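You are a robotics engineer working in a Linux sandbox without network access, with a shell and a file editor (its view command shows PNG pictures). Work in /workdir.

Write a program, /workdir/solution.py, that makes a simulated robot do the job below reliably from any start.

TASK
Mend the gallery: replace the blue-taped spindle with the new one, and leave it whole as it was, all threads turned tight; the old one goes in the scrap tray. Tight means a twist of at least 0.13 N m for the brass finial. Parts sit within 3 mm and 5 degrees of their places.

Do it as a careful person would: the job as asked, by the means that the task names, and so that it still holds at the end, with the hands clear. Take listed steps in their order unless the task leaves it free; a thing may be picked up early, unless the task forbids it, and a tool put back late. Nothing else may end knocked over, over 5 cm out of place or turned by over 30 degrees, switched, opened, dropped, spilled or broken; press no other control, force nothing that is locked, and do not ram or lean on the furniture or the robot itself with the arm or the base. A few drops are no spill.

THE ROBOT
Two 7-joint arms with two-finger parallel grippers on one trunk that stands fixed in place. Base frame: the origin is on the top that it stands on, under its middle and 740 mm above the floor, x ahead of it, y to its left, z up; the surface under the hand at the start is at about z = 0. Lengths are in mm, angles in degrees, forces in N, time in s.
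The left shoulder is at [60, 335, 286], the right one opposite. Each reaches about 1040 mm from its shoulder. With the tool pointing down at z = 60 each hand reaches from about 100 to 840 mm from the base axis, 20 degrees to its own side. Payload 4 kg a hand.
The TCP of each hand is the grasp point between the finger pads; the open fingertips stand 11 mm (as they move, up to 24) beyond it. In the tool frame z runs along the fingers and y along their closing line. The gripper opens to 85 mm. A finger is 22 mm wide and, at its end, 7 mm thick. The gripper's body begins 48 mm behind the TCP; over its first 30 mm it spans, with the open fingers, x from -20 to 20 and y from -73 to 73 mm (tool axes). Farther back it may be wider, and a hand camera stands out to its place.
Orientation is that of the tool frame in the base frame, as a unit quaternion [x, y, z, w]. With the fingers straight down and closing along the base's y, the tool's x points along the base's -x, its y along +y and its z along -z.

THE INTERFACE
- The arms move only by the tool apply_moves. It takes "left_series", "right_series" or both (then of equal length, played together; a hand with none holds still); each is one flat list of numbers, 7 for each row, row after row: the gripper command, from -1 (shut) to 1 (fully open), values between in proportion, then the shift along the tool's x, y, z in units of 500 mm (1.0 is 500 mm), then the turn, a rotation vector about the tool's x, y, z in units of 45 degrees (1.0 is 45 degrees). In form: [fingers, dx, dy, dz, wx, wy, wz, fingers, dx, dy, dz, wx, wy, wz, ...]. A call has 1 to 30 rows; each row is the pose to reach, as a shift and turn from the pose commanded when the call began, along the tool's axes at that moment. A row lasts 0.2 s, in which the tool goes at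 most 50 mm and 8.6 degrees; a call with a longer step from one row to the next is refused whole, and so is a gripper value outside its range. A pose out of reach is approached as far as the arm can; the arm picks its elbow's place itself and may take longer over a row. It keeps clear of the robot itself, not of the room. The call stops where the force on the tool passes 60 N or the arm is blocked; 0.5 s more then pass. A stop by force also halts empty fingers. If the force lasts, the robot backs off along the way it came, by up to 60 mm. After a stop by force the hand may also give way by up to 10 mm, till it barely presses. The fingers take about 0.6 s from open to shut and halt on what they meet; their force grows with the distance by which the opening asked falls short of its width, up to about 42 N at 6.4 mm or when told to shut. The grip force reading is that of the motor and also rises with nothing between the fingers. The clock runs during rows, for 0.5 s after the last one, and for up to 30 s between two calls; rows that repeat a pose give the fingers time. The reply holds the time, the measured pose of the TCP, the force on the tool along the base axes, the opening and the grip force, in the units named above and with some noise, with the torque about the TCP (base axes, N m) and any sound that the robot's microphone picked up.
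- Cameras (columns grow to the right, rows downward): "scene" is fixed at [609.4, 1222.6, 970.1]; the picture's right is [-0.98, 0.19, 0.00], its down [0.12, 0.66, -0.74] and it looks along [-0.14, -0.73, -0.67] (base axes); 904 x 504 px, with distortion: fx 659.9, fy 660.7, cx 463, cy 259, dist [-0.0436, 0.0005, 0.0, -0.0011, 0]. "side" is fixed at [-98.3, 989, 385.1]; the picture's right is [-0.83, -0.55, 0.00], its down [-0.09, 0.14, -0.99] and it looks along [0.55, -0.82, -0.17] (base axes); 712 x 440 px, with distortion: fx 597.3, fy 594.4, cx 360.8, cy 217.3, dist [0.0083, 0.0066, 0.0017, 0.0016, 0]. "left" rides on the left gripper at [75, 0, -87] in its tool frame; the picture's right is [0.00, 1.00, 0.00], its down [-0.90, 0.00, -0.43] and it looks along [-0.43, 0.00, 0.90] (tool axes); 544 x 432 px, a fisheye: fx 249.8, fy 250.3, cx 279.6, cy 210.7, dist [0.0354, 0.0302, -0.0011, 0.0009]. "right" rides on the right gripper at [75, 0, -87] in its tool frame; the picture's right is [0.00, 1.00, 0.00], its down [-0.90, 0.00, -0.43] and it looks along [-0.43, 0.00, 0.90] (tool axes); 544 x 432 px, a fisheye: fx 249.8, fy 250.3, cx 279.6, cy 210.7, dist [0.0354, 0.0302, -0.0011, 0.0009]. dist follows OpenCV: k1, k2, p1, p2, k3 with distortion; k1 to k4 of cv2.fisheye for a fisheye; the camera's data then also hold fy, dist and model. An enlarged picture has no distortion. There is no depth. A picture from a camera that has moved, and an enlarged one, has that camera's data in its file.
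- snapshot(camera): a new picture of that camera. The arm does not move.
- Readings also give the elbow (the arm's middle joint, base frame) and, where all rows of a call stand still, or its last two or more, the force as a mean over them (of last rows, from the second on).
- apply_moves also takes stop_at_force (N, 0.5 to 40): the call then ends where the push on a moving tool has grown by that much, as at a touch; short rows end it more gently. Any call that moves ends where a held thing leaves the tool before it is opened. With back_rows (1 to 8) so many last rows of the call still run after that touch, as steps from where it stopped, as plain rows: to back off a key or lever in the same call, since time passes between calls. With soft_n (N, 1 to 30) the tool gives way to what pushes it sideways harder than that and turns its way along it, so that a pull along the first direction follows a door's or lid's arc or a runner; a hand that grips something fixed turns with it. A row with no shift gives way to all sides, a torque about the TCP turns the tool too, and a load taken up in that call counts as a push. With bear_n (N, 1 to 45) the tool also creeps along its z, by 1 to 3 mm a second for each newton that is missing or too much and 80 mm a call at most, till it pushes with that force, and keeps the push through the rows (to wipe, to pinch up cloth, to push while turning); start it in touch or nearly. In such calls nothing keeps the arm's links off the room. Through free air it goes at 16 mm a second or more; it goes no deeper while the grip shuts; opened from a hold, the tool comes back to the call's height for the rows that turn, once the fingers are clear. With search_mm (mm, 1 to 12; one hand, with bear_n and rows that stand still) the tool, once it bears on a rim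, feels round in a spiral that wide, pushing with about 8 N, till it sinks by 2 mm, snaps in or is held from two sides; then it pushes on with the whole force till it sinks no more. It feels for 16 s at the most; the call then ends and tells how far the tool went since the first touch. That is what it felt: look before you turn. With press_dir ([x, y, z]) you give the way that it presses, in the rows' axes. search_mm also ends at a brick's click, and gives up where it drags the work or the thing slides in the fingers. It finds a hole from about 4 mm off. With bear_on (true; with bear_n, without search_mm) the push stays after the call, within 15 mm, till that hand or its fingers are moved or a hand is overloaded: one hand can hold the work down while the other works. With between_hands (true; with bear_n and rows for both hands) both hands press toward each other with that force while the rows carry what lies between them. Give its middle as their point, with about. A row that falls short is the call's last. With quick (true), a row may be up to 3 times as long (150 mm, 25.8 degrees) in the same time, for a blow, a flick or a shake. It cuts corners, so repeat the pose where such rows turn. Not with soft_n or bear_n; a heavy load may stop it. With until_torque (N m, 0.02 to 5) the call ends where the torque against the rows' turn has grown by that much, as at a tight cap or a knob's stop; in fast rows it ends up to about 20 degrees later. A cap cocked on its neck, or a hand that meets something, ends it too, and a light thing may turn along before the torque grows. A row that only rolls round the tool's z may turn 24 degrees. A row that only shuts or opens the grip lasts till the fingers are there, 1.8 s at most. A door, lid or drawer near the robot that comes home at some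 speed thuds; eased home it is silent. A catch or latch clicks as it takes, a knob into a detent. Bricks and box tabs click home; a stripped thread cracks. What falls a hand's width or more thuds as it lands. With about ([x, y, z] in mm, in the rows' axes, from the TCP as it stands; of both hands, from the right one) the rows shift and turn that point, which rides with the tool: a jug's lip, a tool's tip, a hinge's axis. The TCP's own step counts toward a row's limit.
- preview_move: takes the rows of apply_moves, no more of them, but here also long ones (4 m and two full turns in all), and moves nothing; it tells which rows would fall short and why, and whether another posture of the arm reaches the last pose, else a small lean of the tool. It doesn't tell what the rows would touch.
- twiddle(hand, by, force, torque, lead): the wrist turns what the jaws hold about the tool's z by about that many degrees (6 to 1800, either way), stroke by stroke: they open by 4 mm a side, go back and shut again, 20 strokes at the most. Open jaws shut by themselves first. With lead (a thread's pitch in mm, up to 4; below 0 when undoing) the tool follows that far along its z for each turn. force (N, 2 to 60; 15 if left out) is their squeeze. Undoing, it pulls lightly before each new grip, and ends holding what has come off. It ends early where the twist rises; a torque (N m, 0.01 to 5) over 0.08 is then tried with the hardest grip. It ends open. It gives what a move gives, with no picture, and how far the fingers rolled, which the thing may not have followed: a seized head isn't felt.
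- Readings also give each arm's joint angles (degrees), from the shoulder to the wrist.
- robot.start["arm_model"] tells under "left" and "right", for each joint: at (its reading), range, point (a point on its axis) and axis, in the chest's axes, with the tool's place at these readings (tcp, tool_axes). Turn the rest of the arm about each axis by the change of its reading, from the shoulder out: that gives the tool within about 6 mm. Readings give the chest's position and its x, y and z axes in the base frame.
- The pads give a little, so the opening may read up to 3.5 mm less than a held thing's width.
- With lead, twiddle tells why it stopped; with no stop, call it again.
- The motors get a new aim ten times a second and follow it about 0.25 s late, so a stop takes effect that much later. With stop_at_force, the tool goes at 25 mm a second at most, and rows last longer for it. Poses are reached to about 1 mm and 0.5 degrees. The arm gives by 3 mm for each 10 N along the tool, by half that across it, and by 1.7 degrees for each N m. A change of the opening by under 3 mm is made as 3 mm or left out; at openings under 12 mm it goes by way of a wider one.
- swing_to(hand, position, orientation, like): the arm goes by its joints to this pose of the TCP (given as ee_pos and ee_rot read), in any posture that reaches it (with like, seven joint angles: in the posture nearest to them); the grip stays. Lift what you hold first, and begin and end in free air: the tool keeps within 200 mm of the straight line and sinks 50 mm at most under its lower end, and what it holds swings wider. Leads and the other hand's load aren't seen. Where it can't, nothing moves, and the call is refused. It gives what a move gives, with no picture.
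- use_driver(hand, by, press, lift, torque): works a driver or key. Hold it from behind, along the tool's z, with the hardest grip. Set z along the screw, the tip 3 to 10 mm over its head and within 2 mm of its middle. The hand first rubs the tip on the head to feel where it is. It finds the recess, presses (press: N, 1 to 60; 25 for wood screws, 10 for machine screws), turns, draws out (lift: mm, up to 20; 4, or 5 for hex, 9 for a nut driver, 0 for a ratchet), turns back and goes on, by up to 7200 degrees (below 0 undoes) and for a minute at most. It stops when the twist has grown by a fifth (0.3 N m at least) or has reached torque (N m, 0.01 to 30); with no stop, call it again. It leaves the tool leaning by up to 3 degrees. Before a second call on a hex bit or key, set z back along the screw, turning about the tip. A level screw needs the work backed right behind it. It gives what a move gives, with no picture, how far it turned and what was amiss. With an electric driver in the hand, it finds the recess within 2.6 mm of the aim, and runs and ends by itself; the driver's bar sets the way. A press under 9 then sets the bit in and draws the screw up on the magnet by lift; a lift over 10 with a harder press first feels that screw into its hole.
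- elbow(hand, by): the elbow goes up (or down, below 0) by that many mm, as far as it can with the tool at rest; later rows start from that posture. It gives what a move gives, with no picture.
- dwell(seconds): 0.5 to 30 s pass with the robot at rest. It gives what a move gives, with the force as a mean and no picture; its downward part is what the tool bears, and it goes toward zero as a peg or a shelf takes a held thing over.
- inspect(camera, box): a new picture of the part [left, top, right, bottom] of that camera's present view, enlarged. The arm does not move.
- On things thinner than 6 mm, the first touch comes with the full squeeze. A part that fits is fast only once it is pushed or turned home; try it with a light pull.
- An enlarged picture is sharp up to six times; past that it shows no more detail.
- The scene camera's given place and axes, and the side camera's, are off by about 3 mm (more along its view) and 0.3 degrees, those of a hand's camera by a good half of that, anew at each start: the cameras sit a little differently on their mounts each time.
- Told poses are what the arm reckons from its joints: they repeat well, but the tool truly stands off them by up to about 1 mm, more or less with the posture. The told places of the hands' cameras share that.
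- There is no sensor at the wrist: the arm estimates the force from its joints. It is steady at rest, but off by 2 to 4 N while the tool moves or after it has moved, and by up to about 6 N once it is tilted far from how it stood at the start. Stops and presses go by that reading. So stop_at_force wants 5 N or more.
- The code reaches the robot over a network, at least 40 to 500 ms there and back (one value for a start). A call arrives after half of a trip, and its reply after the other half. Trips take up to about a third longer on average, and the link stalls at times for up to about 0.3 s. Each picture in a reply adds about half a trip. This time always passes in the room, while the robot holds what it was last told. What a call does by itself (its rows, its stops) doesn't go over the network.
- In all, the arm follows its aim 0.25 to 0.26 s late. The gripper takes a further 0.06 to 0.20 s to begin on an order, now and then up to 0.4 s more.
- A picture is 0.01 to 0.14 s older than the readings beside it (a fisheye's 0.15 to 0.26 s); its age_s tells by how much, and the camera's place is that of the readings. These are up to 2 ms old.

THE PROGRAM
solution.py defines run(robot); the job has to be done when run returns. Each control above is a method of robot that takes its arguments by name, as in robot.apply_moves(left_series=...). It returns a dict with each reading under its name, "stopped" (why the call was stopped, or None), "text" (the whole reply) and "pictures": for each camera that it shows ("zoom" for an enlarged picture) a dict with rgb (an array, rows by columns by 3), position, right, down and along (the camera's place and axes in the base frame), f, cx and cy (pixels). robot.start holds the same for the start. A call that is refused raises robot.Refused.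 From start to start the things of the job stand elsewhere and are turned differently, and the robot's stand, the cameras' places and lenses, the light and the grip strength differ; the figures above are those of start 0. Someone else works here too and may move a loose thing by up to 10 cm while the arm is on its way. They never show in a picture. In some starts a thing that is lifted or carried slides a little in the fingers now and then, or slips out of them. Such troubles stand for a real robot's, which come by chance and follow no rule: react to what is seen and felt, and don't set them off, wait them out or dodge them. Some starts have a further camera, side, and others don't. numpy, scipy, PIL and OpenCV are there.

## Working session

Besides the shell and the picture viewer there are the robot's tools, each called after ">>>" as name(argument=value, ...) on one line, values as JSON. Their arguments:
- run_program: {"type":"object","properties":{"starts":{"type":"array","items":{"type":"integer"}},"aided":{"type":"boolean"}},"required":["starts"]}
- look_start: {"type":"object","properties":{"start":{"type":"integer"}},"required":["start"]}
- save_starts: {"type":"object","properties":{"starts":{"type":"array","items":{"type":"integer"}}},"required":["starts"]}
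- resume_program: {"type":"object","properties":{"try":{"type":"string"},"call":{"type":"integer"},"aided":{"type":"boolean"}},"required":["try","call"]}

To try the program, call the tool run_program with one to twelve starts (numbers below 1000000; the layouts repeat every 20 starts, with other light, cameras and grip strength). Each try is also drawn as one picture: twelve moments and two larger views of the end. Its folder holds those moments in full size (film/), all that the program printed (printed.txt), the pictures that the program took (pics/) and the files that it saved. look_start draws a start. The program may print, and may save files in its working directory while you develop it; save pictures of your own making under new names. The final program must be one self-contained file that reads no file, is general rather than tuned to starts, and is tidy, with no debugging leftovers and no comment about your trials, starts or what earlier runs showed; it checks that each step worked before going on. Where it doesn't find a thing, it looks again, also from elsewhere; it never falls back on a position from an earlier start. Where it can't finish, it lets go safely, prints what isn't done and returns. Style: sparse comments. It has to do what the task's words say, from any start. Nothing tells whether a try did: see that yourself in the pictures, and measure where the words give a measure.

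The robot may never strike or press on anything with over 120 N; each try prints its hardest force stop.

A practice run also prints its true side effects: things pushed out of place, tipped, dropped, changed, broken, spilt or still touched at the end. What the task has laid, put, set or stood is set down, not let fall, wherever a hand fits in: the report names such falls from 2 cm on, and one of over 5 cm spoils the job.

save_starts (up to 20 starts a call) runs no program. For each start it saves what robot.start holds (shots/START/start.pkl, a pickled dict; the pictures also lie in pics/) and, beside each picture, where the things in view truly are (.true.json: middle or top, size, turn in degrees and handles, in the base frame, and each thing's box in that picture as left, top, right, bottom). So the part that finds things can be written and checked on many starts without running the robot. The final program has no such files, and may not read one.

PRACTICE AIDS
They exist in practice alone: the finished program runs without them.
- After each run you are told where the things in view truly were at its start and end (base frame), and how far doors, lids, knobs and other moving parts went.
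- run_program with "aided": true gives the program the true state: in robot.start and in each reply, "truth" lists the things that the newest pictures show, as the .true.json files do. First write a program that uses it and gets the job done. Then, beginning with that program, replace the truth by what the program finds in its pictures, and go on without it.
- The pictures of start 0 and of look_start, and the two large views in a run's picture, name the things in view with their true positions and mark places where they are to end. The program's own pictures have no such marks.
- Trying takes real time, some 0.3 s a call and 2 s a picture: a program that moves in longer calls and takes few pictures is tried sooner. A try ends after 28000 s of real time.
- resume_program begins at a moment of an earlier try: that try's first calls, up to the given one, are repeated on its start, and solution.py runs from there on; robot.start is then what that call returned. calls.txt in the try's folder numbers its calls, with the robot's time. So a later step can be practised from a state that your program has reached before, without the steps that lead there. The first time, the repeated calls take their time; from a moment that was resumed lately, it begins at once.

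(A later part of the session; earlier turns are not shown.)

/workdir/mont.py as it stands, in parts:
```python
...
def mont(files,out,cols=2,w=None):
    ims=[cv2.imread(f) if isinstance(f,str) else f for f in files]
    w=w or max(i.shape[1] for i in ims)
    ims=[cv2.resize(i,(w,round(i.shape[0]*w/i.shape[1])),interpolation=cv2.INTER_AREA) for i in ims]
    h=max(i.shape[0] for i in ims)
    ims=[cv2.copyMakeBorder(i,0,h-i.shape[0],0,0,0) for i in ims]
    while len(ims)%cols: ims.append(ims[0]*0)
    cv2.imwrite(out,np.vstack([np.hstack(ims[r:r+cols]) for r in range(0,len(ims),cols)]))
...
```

View /workdir/pics/m.png

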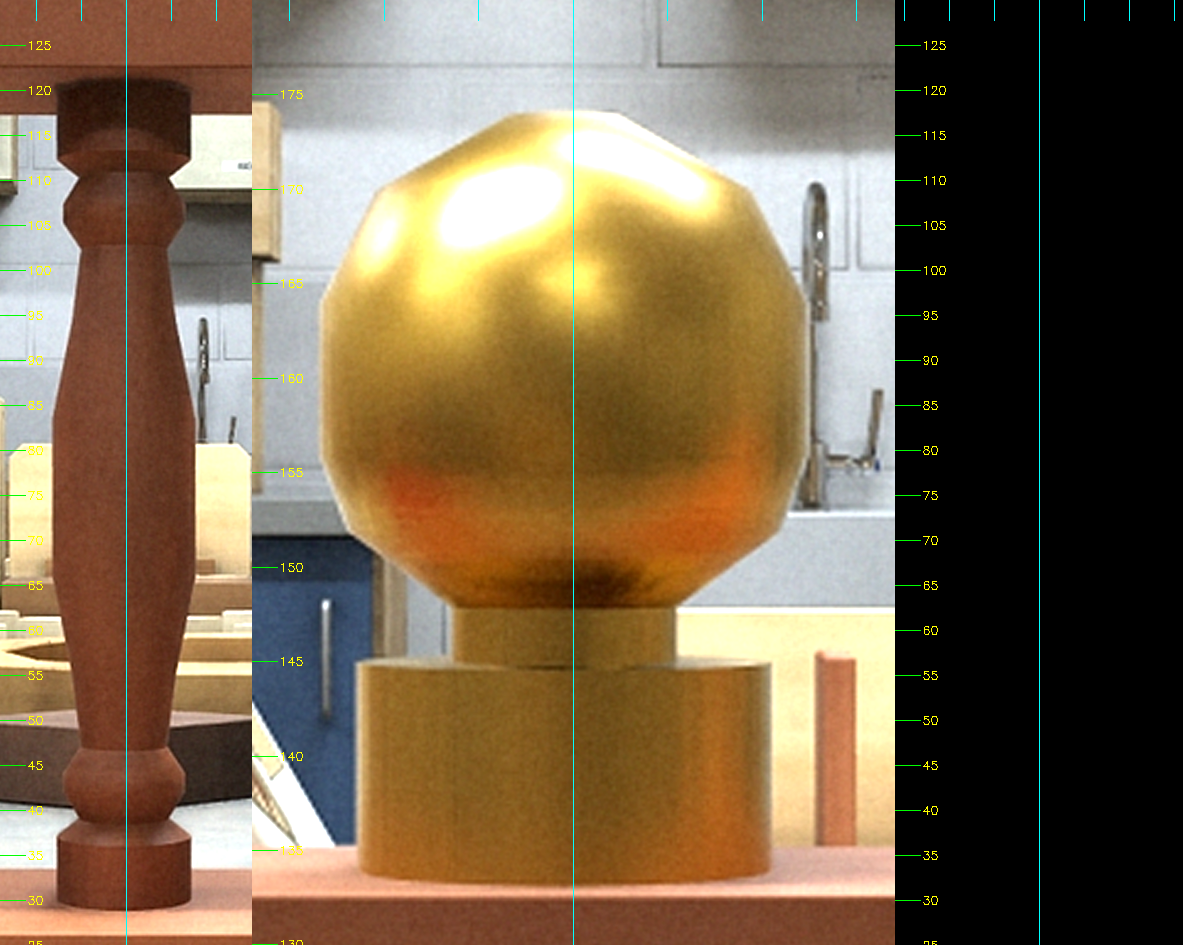

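```bash
cd /workdir; ls; cat lib1.py; cat body.py; cat cam0.py mont.py truth.py; ls runs
```

```text
body.py
cam0.py
lib0.py
lib1.py
mont.py
pics
runs
shots
solution.py
start0
truth.py
import math
import cv2
import numpy as np
from scipy.spatial.transform import Rotation as Rot
UP=np.array([0,0,1.])
def turn(axis,deg): return Rot.from_rotvec(np.asarray(axis,float)/np.linalg.norm(axis)*deg,degrees=True).as_matrix()
def down(yaw): return turn(UP,yaw)@np.diag([1.,-1,-1])
def azimuth(v): return math.degrees(math.atan2(v[1],v[0]))
def wrap(a): return (a+180)%360-180
def pitched(yaw,lean): return down(yaw)@turn([0,1,0],-lean)
def heading(R):
    q=Rot.from_matrix(R@down(0).T).as_quat()
    return (math.degrees(2*math.atan2(q[2],q[3]))+165)%360-165
class Hand:
    def __init__(s,robot,side):
        s.robot,s.side=robot,side; s.last=robot.start; s.sync(); s.gap=s.width
    def read(s,k): return s.last[s.side+'_'+k]
    pos=property(lambda s:np.array(s.read('ee_pos'),float))
    rot=property(lambda s:Rot.from_quat(s.read('ee_rot')).as_matrix())
    width=property(lambda s:s.read('width'))
    force=property(lambda s:np.array(s.read('force'),float))
    def sync(s): s.p,s.R=s.pos,s.rot
    def show(s,tag=''):
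        R=s.rot
        print(tag,'t',s.last['t'],s.read('ee_pos'),'yaw %.1f z'%azimuth(R[:,0]),np.round(np.degrees(R[:2,2]),1),'F',s.read('force'),'Mz',s.read('moment')[2],'w',s.width,s.read('grasp_force'),np.round(s.read('joint angles')).astype(int),(s.last['stopped'] or '')[:70])
    def play(s,poses,**kw):
        for k in range(0,len(poses),30):
            part=poses[k:k+30]; rows=[]
            for gap,p,R in part:
                rows+=[np.clip(gap/42.5-1,-1,1),*(s.R.T@(p-s.p)/500),*(Rot.from_matrix(s.R.T@R).as_rotvec(degrees=True)/45)]
            s.last=s.robot.apply_moves(**{s.side+'_series':[float(v) for v in rows]},**kw)
            s.gap,s.p,s.R=part[-1]
            if s.last['stopped'] or 'bear_n' in kw or 'soft_n' in kw:
                s.sync()
            if s.last['stopped']: break
        return s.last['stopped']
    def leg(s,p0,R0,p,R,gap,step=45):
        yaw0,yaw=heading(R0),heading(R)
        lean0,lean=[Rot.from_matrix(down(a).T@M).as_rotvec() for M,a in ((R0,yaw0),(R,yaw))]
        n=max(1,math.ceil(np.linalg.norm(p-p0)/step),math.ceil((abs(yaw-yaw0)+math.degrees(np.linalg.norm(lean-lean0)))/8.4))
        return [(gap,p0+(p-p0)*t,down(yaw0+(yaw-yaw0)*t)@Rot.from_rotvec(lean0+(lean-lean0)*t).as_matrix()) for t in np.arange(1,n+1)/n]
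    def go(s,*points,R=None,gap=None,step=45,**kw):
        gap=s.gap if gap is None else gap; R=s.R if R is None else R
        poses=[];p0,R0=s.p,s.R
        for p in points or [s.p]:
            p=np.array(p,float); poses+=s.leg(p0,R0,p,R,gap,step); p0,R0=p,R
        return s.play(poses,**kw)
    def grip(s,gap): return s.play([(gap,s.p,s.R)])
    def rolls(s,R,deg,gap):
        n=math.ceil(abs(deg)/23.8)
        return [(gap,s.p,R@turn(UP,deg*i/n)) for i in range(1,n+1)]
    def roll(s,deg,gap=None,**kw):
        gap=s.gap if gap is None else gap
        return s.play([(gap,s.p,s.R)]*(gap!=s.gap)+s.rolls(s.R,deg,gap),**kw)
def tr(robot,names=('finial',),cam='side'):
    r=robot.snapshot(camera=cam)
    for t in r['truth']:
        if any(n in t['name'] for n in names): print('   T',t['name'],t.get('centre'),t['yaw'],t.get('tilt'))
    return r
def extra(r):
    print('   X',[l for l in r['text'].split('\n') if not l.startswith(('left_','right_','chest','t:'))])
def zoom(robot,p,half=40,cam='side'):
    c=robot.start['pictures'].get(cam) if 'pictures' in robot.start else None
    if c is None: c=robot.snapshot(camera=cam)['pictures'][cam]
    d=np.array(p)-c['position']; z=d@c['along']; u=c['cx']+c['f']*(d@c['right'])/z; v=c['cy']+c['f']*(d@c['down'])/z; h=half*c['f']/z
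    return robot.inspect(camera=cam,box=[int(u-h*1.3),int(v-h),int(u+h*1.3),int(v+h)])
import pickle
LOG=[]
def shot(H,tag,box=None):
    r=H.robot.snapshot(camera='left') if box is None else H.robot.inspect(camera='left',box=box)
    LOG.append(dict(tag=tag,pic=list(r['pictures'].values())[0],pos=H.pos,rot=H.rot,truth=r.get('truth'),q=H.read('joint angles'),w=H.width))
    return r
def run(robot):
    H=Hand(robot,'left')
    R=pitched(90,64.5)
    def cam(p): return np.array(p)-R@np.array([75,0,-87.])
    H.go([400,600,330],R=down(90)); H.go(cam([372,640,160]),R=R); 
    H.go(cam([372,640,76])); shot(H,'a'); shot(H,'spindle',[220,150,340,270])
    H.go(cam([462,640,155])); shot(H,'finial',[245,175,315,245]); shot(H,'post',[210,190,350,350])
    pickle.dump(LOG,open('log.pkl','wb'))
import numpy as np,cv2
def project(c,P):
    d=np.asarray(P,float)-c['position']; x,y,z=d@c['right'],d@c['down'],d@c['along']
    if c.get('model')=='fisheye':
        r=np.hypot(x,y)+1e-9; t=np.arctan2(r,z); k=c['dist']; s=t*(1+k[0]*t**2+k[1]*t**4+k[2]*t**6+k[3]*t**8)/r
    else: s=1/z
    return np.stack([c['cx']+c['f']*x*s,c['cy']+c.get('fy',c['f'])*y*s],-1)
import sys,cv2,numpy as np
def mont(files,out,cols=2,w=None):
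    ims=[cv2.imread(f) if isinstance(f,str) else f for f in files]
    w=w or max(i.shape[1] for i in ims)
    ims=[cv2.resize(i,(w,round(i.shape[0]*w/i.shape[1])),interpolation=cv2.INTER_AREA) for i in ims]
    h=max(i.shape[0] for i in ims)
    ims=[cv2.copyMakeBorder(i,0,h-i.shape[0],0,0,0) for i in ims]
    while len(ims)%cols: ims.append(ims[0]*0)
    cv2.imwrite(out,np.vstack([np.hstack(ims[r:r+cols]) for r in range(0,len(ims),cols)]))
if __name__=='__main__':
    mont(sys.argv[4:],sys.argv[1],int(sys.argv[2]),int(sys.argv[3]))
import json,glob,pickle
def truth(s):
    T={}
    for f in sorted(glob.glob(f'shots/{s}/pics/*.true.json')):
        for t in json.load(open(f))['things']:
            T[(t['name'],tuple(t.get('centre',t.get('top',[]))))]=t
    return list(T.values())
if __name__=='__main__':
  for s in range(20):
    st=pickle.load(open(f'shots/{s}/start.pkl','rb'))
    print('==',s,st['left_ee_pos'],st['right_ee_pos'],list(st['pictures']), st['chest position'], st['pictures']['scene']['position'])
    for t in sorted(truth(s),key=lambda t:t['name']):
        if any(k in t['name'] for k in('spindle','rail','finial','scrap')):
            print('  ',t['name'],t.get('centre',t.get('top')),t['size'],t['yaw'])
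    print('   others',sorted({t['name'] for t in truth(s) if not any(k in t['name'] for k in('spindle','rail','finial','scrap'))}))
002_start0
003_start0
004_start0
005_start5
006_start0
007_start0
008_start0
009_start0
010_start0
011_start0
012_start0
013_start0
014_start1
014_start14
014_start17
014_start2
014_start5
014_start9
015_start0
```

View /workdir/start0/pics/000_scene.png

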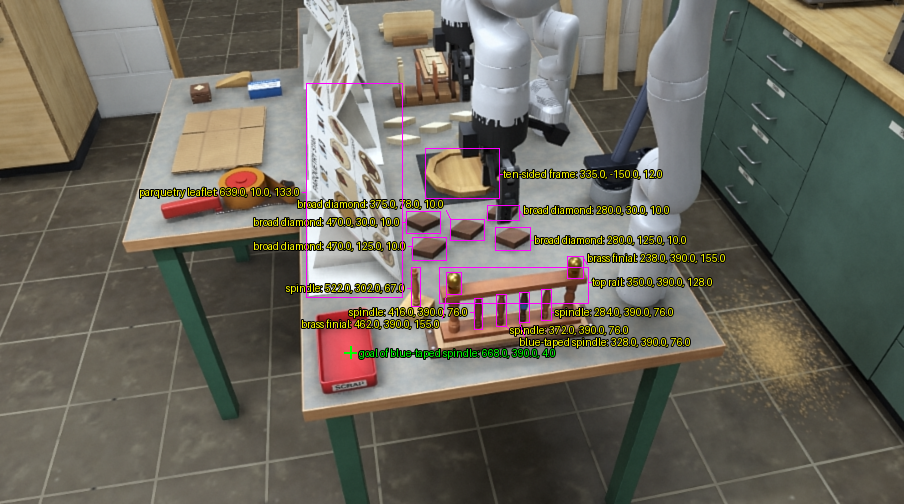

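```bash
cd /workdir; cat > v0.py <<'E'
import pickle,cv2,numpy as np
from mont import mont
for s in (1,5):
    L=pickle.load(open(f'runs/014_start{s}/log.pkl','rb'))
    print([(l['tag'],l['pos'].round().tolist()) for l in L])
    mont([l['pic']['rgb'][:,:,::-1].copy() for l in L][:9],f'pics/m{s}.png',3,544)
print({k:v for k,v in L[0]['pic'].items() if k!='rgb'})
print(L[0]['truth'])
E
python3 v0.py
```

```text
[('survey', [400.0, 330.0, 340.0]), ('cal', [350.0, 245.0, 250.0]), ('cal', [305.0, 291.0, 250.0]), ('cal', [350.0, 335.0, 250.0]), ('mid', [390.0, 290.0, 300.0]), ('new', [484.0, 214.0, 214.0]), ('new2', [483.0, 214.0, 160.0]), ('held', [483.0, 214.0, 161.0]), ('held', [350.0, 180.0, 150.0]), ('heldzoom', [350.0, 180.0, 150.0]), ('held', [485.0, 214.0, 140.0])]
[('survey', [400.0, 330.0, 340.0]), ('cal', [300.0, 245.0, 250.0]), ('cal', [255.0, 290.0, 250.0]), ('cal', [300.0, 335.0, 250.0]), ('mid', [340.0, 290.0, 300.0]), ('new', [512.0, 226.0, 215.0]), ('new2', [511.0, 226.0, 160.0]), ('held', [511.0, 226.0, 160.0]), ('held', [299.0, 180.0, 150.0]), ('heldzoom', [299.0, 180.0, 150.0]), ('held', [512.0, 226.0, 140.0])]
{'position': array([400. , 404.9, 427.5]), 'right': array([ 1.    , -0.0029, -0.0032]), 'down': array([-0.0012, -0.9032,  0.4292]), 'along': array([-0.0041, -0.4292, -0.9032]), 'f': 249.8, 'cx': 279.6, 'cy': 210.7, 'fy': 250.3, 'dist': array([ 0.0354,  0.0302, -0.0011,  0.0009]), 'model': 'fisheye', 'age_s': 0.23}
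[{'name': 'spindle', 'centre': [366.0, 290.0, 76.0], 'size': [16.0, 16.0, 106.0], 'yaw': -180.0, 'tilt': 0, 'foot_top_z': [23.0, 129.0]}, {'name': 'spindle', 'centre': [322.0, 290.0, 76.0], 'size': [16.0, 16.0, 106.0], 'yaw': -180.0, 'tilt': 0, 'foot_top_z': [23.0, 129.0]}, {'name': 'spindle', 'centre': [511.0, 226.0, 67.0], 'size': [16.0, 16.0, 106.0], 'yaw': 168.0, 'tilt': 0, 'foot_top_z': [14.0, 120.0]}, {'name': 'spindle', 'centre': [234.0, 290.0, 76.0], 'size': [16.0, 16.0, 106.0], 'yaw': -180.0, 'tilt': 0, 'foot_top_z': [23.0, 129.0]}, {'name': 'top rail', 'centre': [300.0, 290.0, 128.0], 'size': [270.0, 30.0, 14.0], 'yaw': 180.0, 'tilt': 0, 'foot_top_z': [121.0, 135.0]}, {'name': 'brass finial', 'centre': [412.0, 290.0, 155.0], 'size': [26.0, 26.0, 40.0], 'yaw': -180.0, 'tilt': 0, 'foot_top_z': [135.0, 175.0]}, {'name': 'brass finial', 'centre': [188.0, 290.0, 155.0], 'size': [26.0, 26.0, 40.0], 'yaw': -180.0, 'tilt': 0, 'foot_top_z': [135.0, 175.0]}, {'name': 'blue-taped spindle', 'centre': [278.0, 290.0, 76.0], 'size': [16.0, 16.0, 106.0], 'yaw': -180.0, 'tilt': 0, 'foot_top_z': [23.0, 129.0]}, {'name': 'scrap tray', 'top': [621.0, 266.0, 4.0], 'size': [90.0, 160.0], 'yaw': -178.0}, {'name': 'gallery base', 'centre': [300.0, 290.0, 77.0], 'size': [270.0, 40.0, 135.0], 'yaw': -180.0, 'tilt': 0, 'foot_top_z': [9.0, 144.0]}, {'name': 'spindle block', 'centre': [511.0, 226.0, 11.0], 'size': [55.0, 55.0, 22.0], 'yaw': 168.0, 'tilt': 0, 'foot_top_z': [0.0, 22.0]}, {'name': 'ten-sided frame', 'centre': [285.0, -250.0, 12.0], 'size': [196.0, 206.0, 18.0], 'yaw': -90.0, 'tilt': 0, 'foot_top_z': [3.0, 21.0]}, {'name': 'slim diamond', 'centre': [420.0, -430.0, 10.0], 'size': [30.0, 93.0, 20.0], 'yaw': -99.0, 'tilt': 0, 'foot_top_z': [0.0, 20.0]}, {'name': 'scrap tray', 'centre':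 [621.0, 266.0, 18.0], 'size': [100.0, 170.0, 35.0], 'yaw': -178.0, 'tilt': 0, 'foot_top_z': [0.0, 35.0]}, {'name': 'slim diamond', 'centre': [325.0, -478.0, 10.0], 'size': [30.0, 93.0, 20.0], 'yaw': -86.0, 'tilt': 0, 'foot_top_z': [0.0, 20.0]}, {'name': 'parquetry leaflet', 'centre': [589.0, -90.0, 133.0], 'size': [420.0, 193.0, 265.0], 'yaw': -90.0, 'tilt': 0, 'foot_top_z': [0.0, 265.0]}]
```

View /workdir/pics/m1.png

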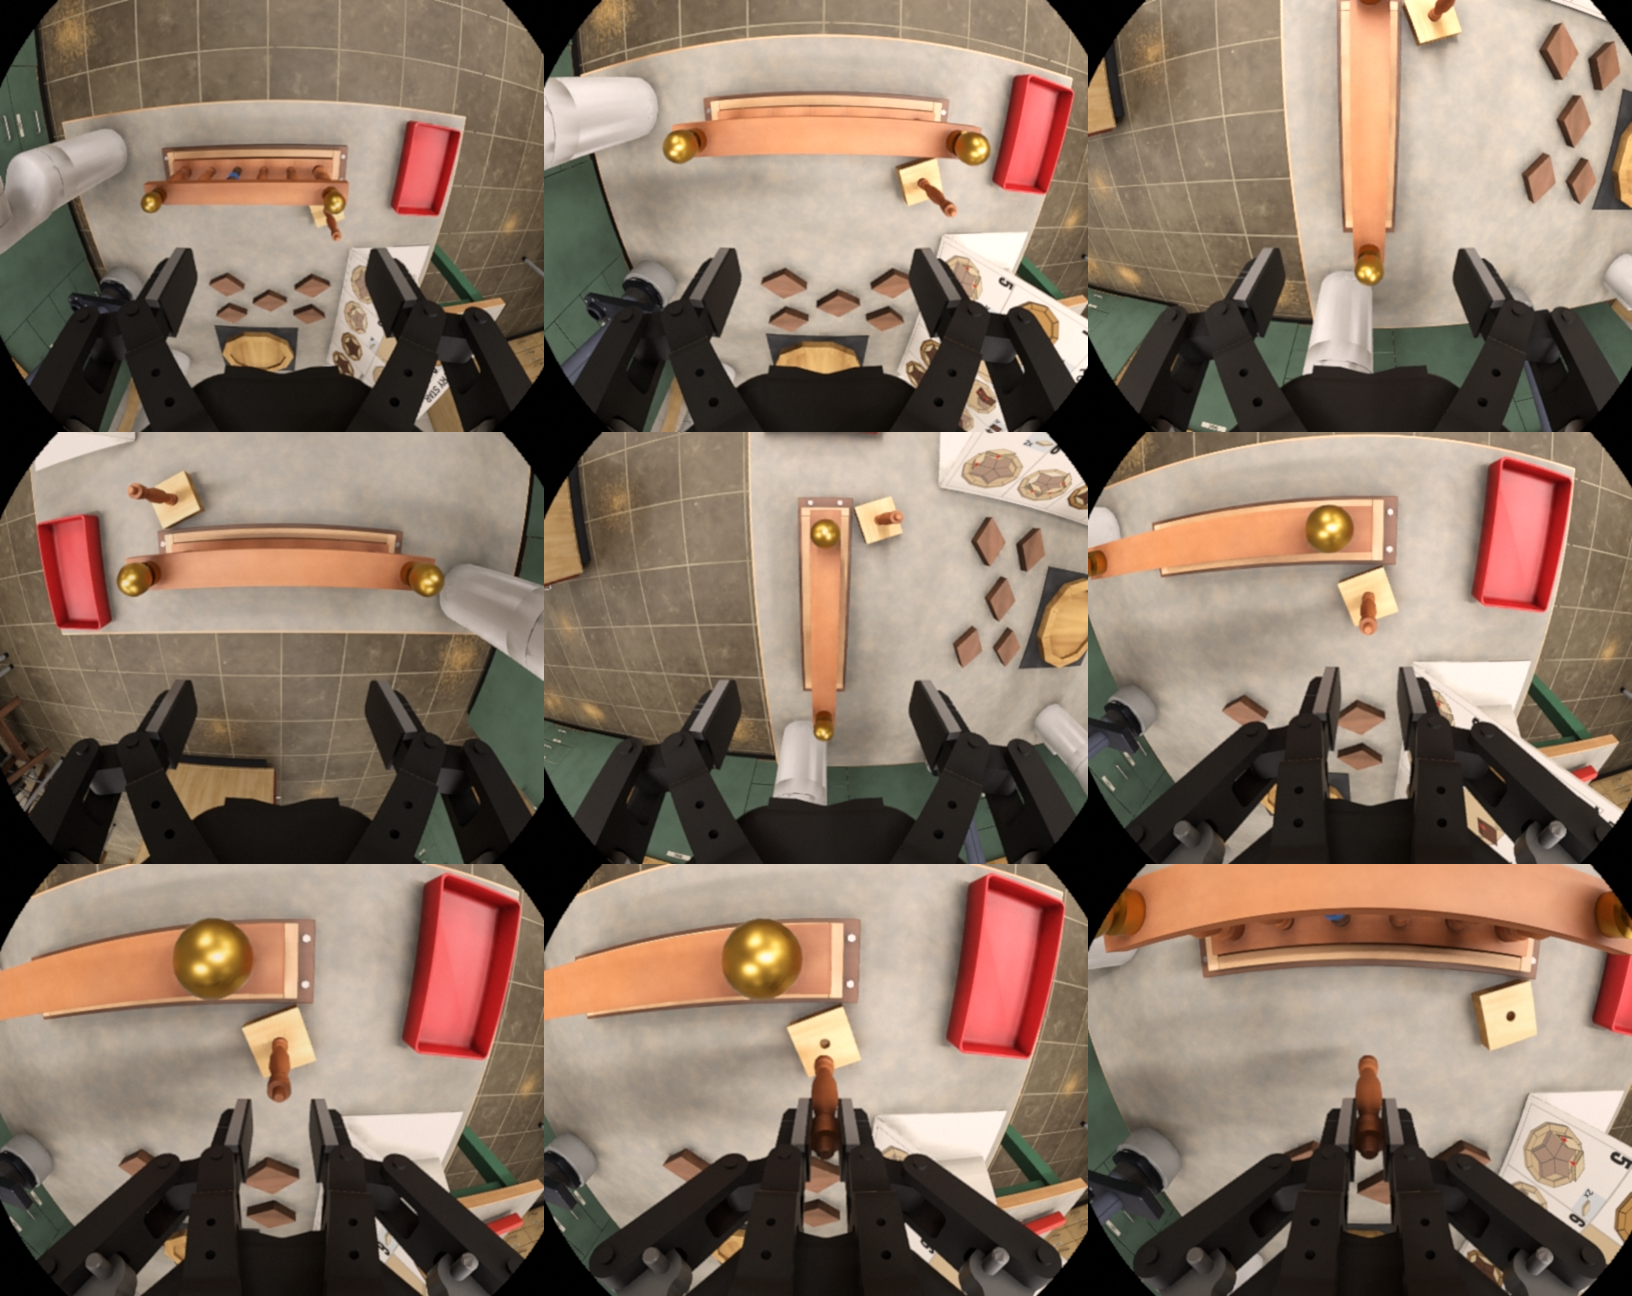

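View /workdir/pics/m5.png

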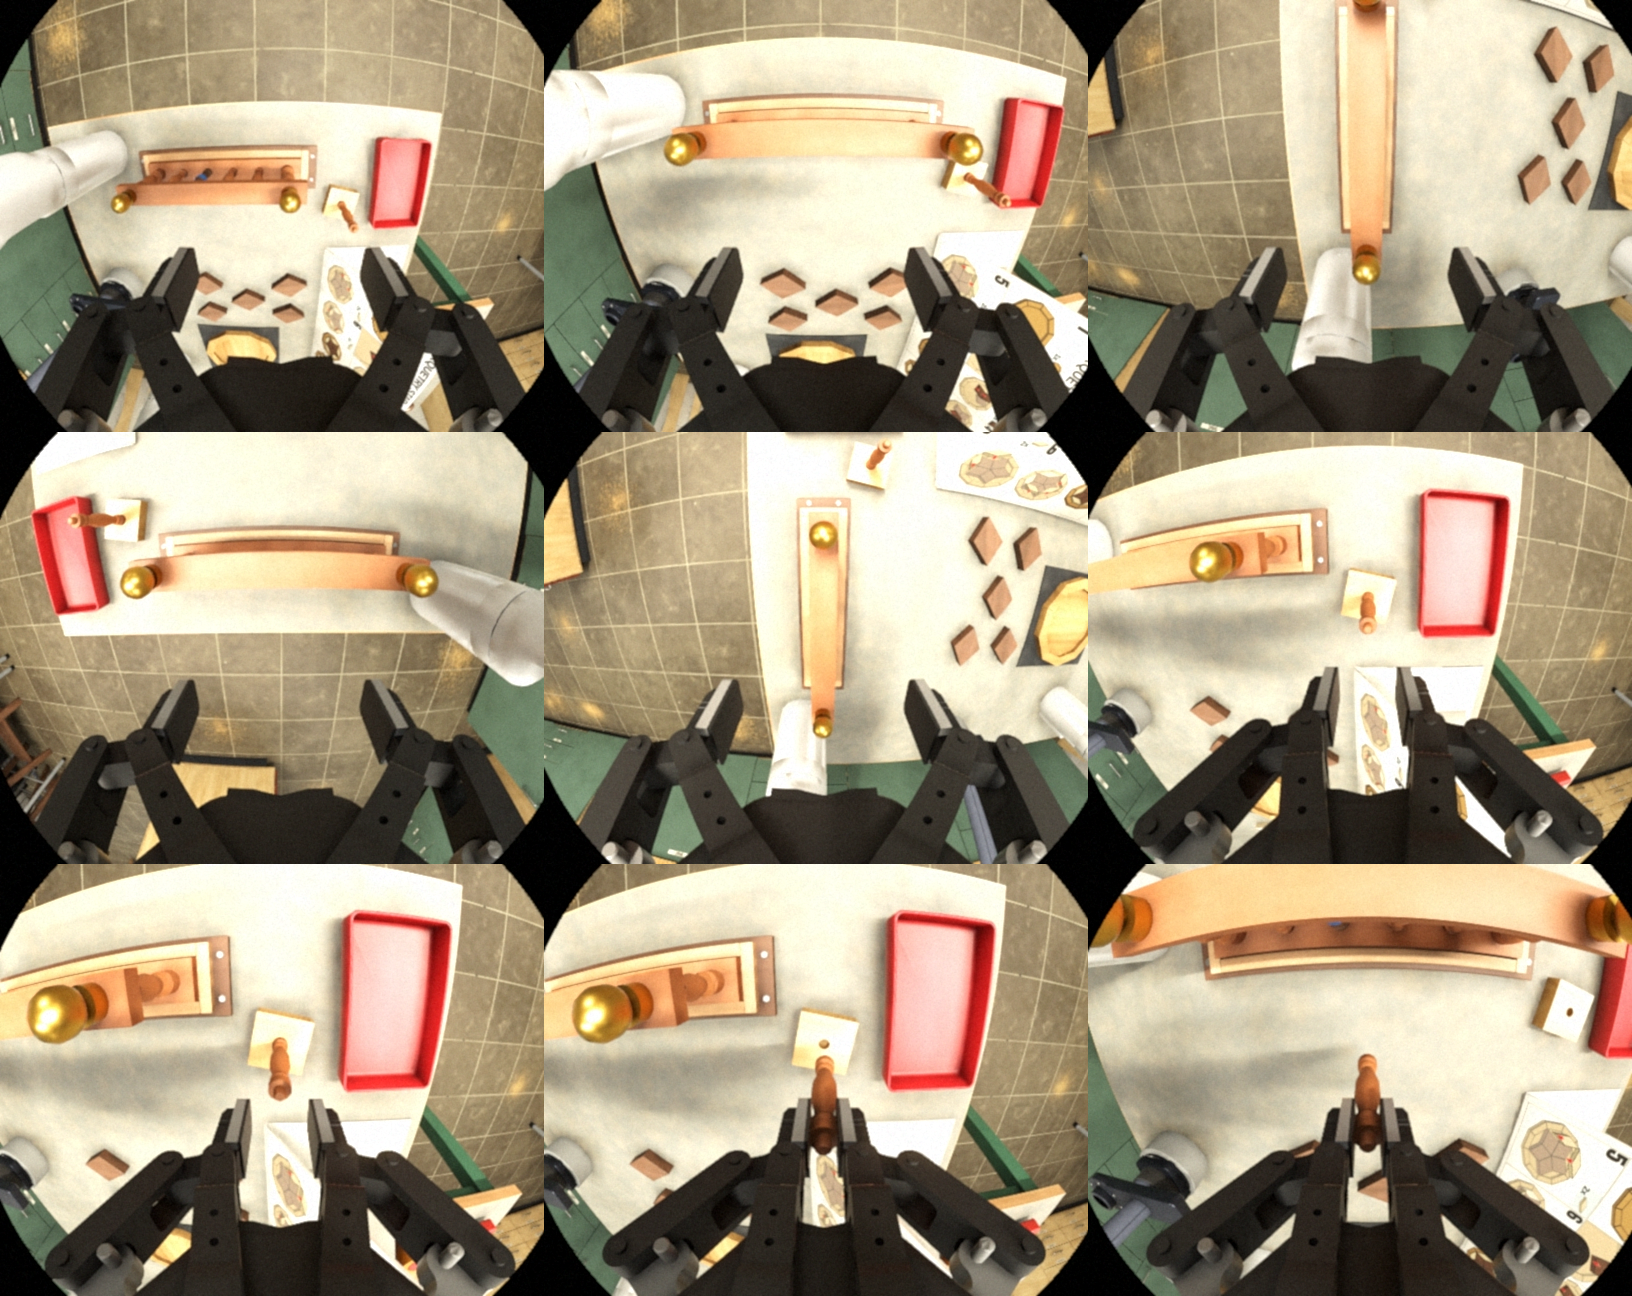

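```bash
cd /workdir; cat > v1.py <<'E'
import pickle,cv2,numpy as np
from mont import mont
L=pickle.load(open('runs/015_start0/log.pkl','rb'))
for l in L: print(l['tag'],l['pic']['rgb'].shape,{k:v for k,v in l['pic'].items() if k in('f','cx','cy','age_s')})
for s in (1,5):
  for l in pickle.load(open(f'runs/014_start{s}/log.pkl','rb')):
    if 'zoom' in l['tag']: print(l['tag'],l['pic']['rgb'].shape,{k:v for k,v in l['pic'].items() if k in('f','cx','cy','age_s')})
mont([l['pic']['rgb'][:,:,::-1].copy() for l in L[1:]],'pics/m.png',3,544)
E
python3 v1.py; grep -n inspect runs/014_start1/calls.txt; ls runs/014_start1 runs/014_start1/pics; cat runs/009_start0/calls.txt | tail -5 | cut -c1-200
```

```text
a (432, 544, 3) {'f': 249.8, 'cx': 279.6, 'cy': 210.7, 'age_s': 0.225}
spindle (544, 544, 3) {'f': 1093.2, 'cx': 270.0, 'cy': 275.3, 'age_s': 0.215}
finial (544, 544, 3) {'f': 1917.8, 'cx': 269.0, 'cy': 277.4, 'age_s': 0.226}
post (544, 544, 3) {'f': 763.5, 'cx': 270.3, 'cy': 64.5, 'age_s': 0.2}
heldzoom (544, 544, 3) {'f': 872.7, 'cx': 270.3, 'cy': 255.4, 'age_s': 0.177}
heldzoom (544, 544, 3) {'f': 872.7, 'cx': 270.3, 'cy': 255.4, 'age_s': 0.254}
23:23 28.6 s inspect
runs/014_start1:
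calls.txt
film
film.png
log.pkl
pics
printed.txt
solution.py

runs/014_start1/pics:
000_left.json
000_left.png
000_right.json
000_right.png
000_scene.json
000_scene.png
000_side.json
000_side.png
004_left.json
004_left.png
006_left.json
006_left.png
008_left.json
008_left.png
011_left.json
011_left.png
013_left.json
013_left.png
016_left.json
016_left.png
018_left.json
018_left.png
024_left.json
024_left.png
026_left.json
026_left.png
027_zoom.json
027_zoom.png
030_left.json
030_left.png
163 361.2 s apply_moves
164 362.7 s apply_moves
165 364.4 s apply_moves
166 370.9 s apply_moves
167 371.2 s snapshot
```

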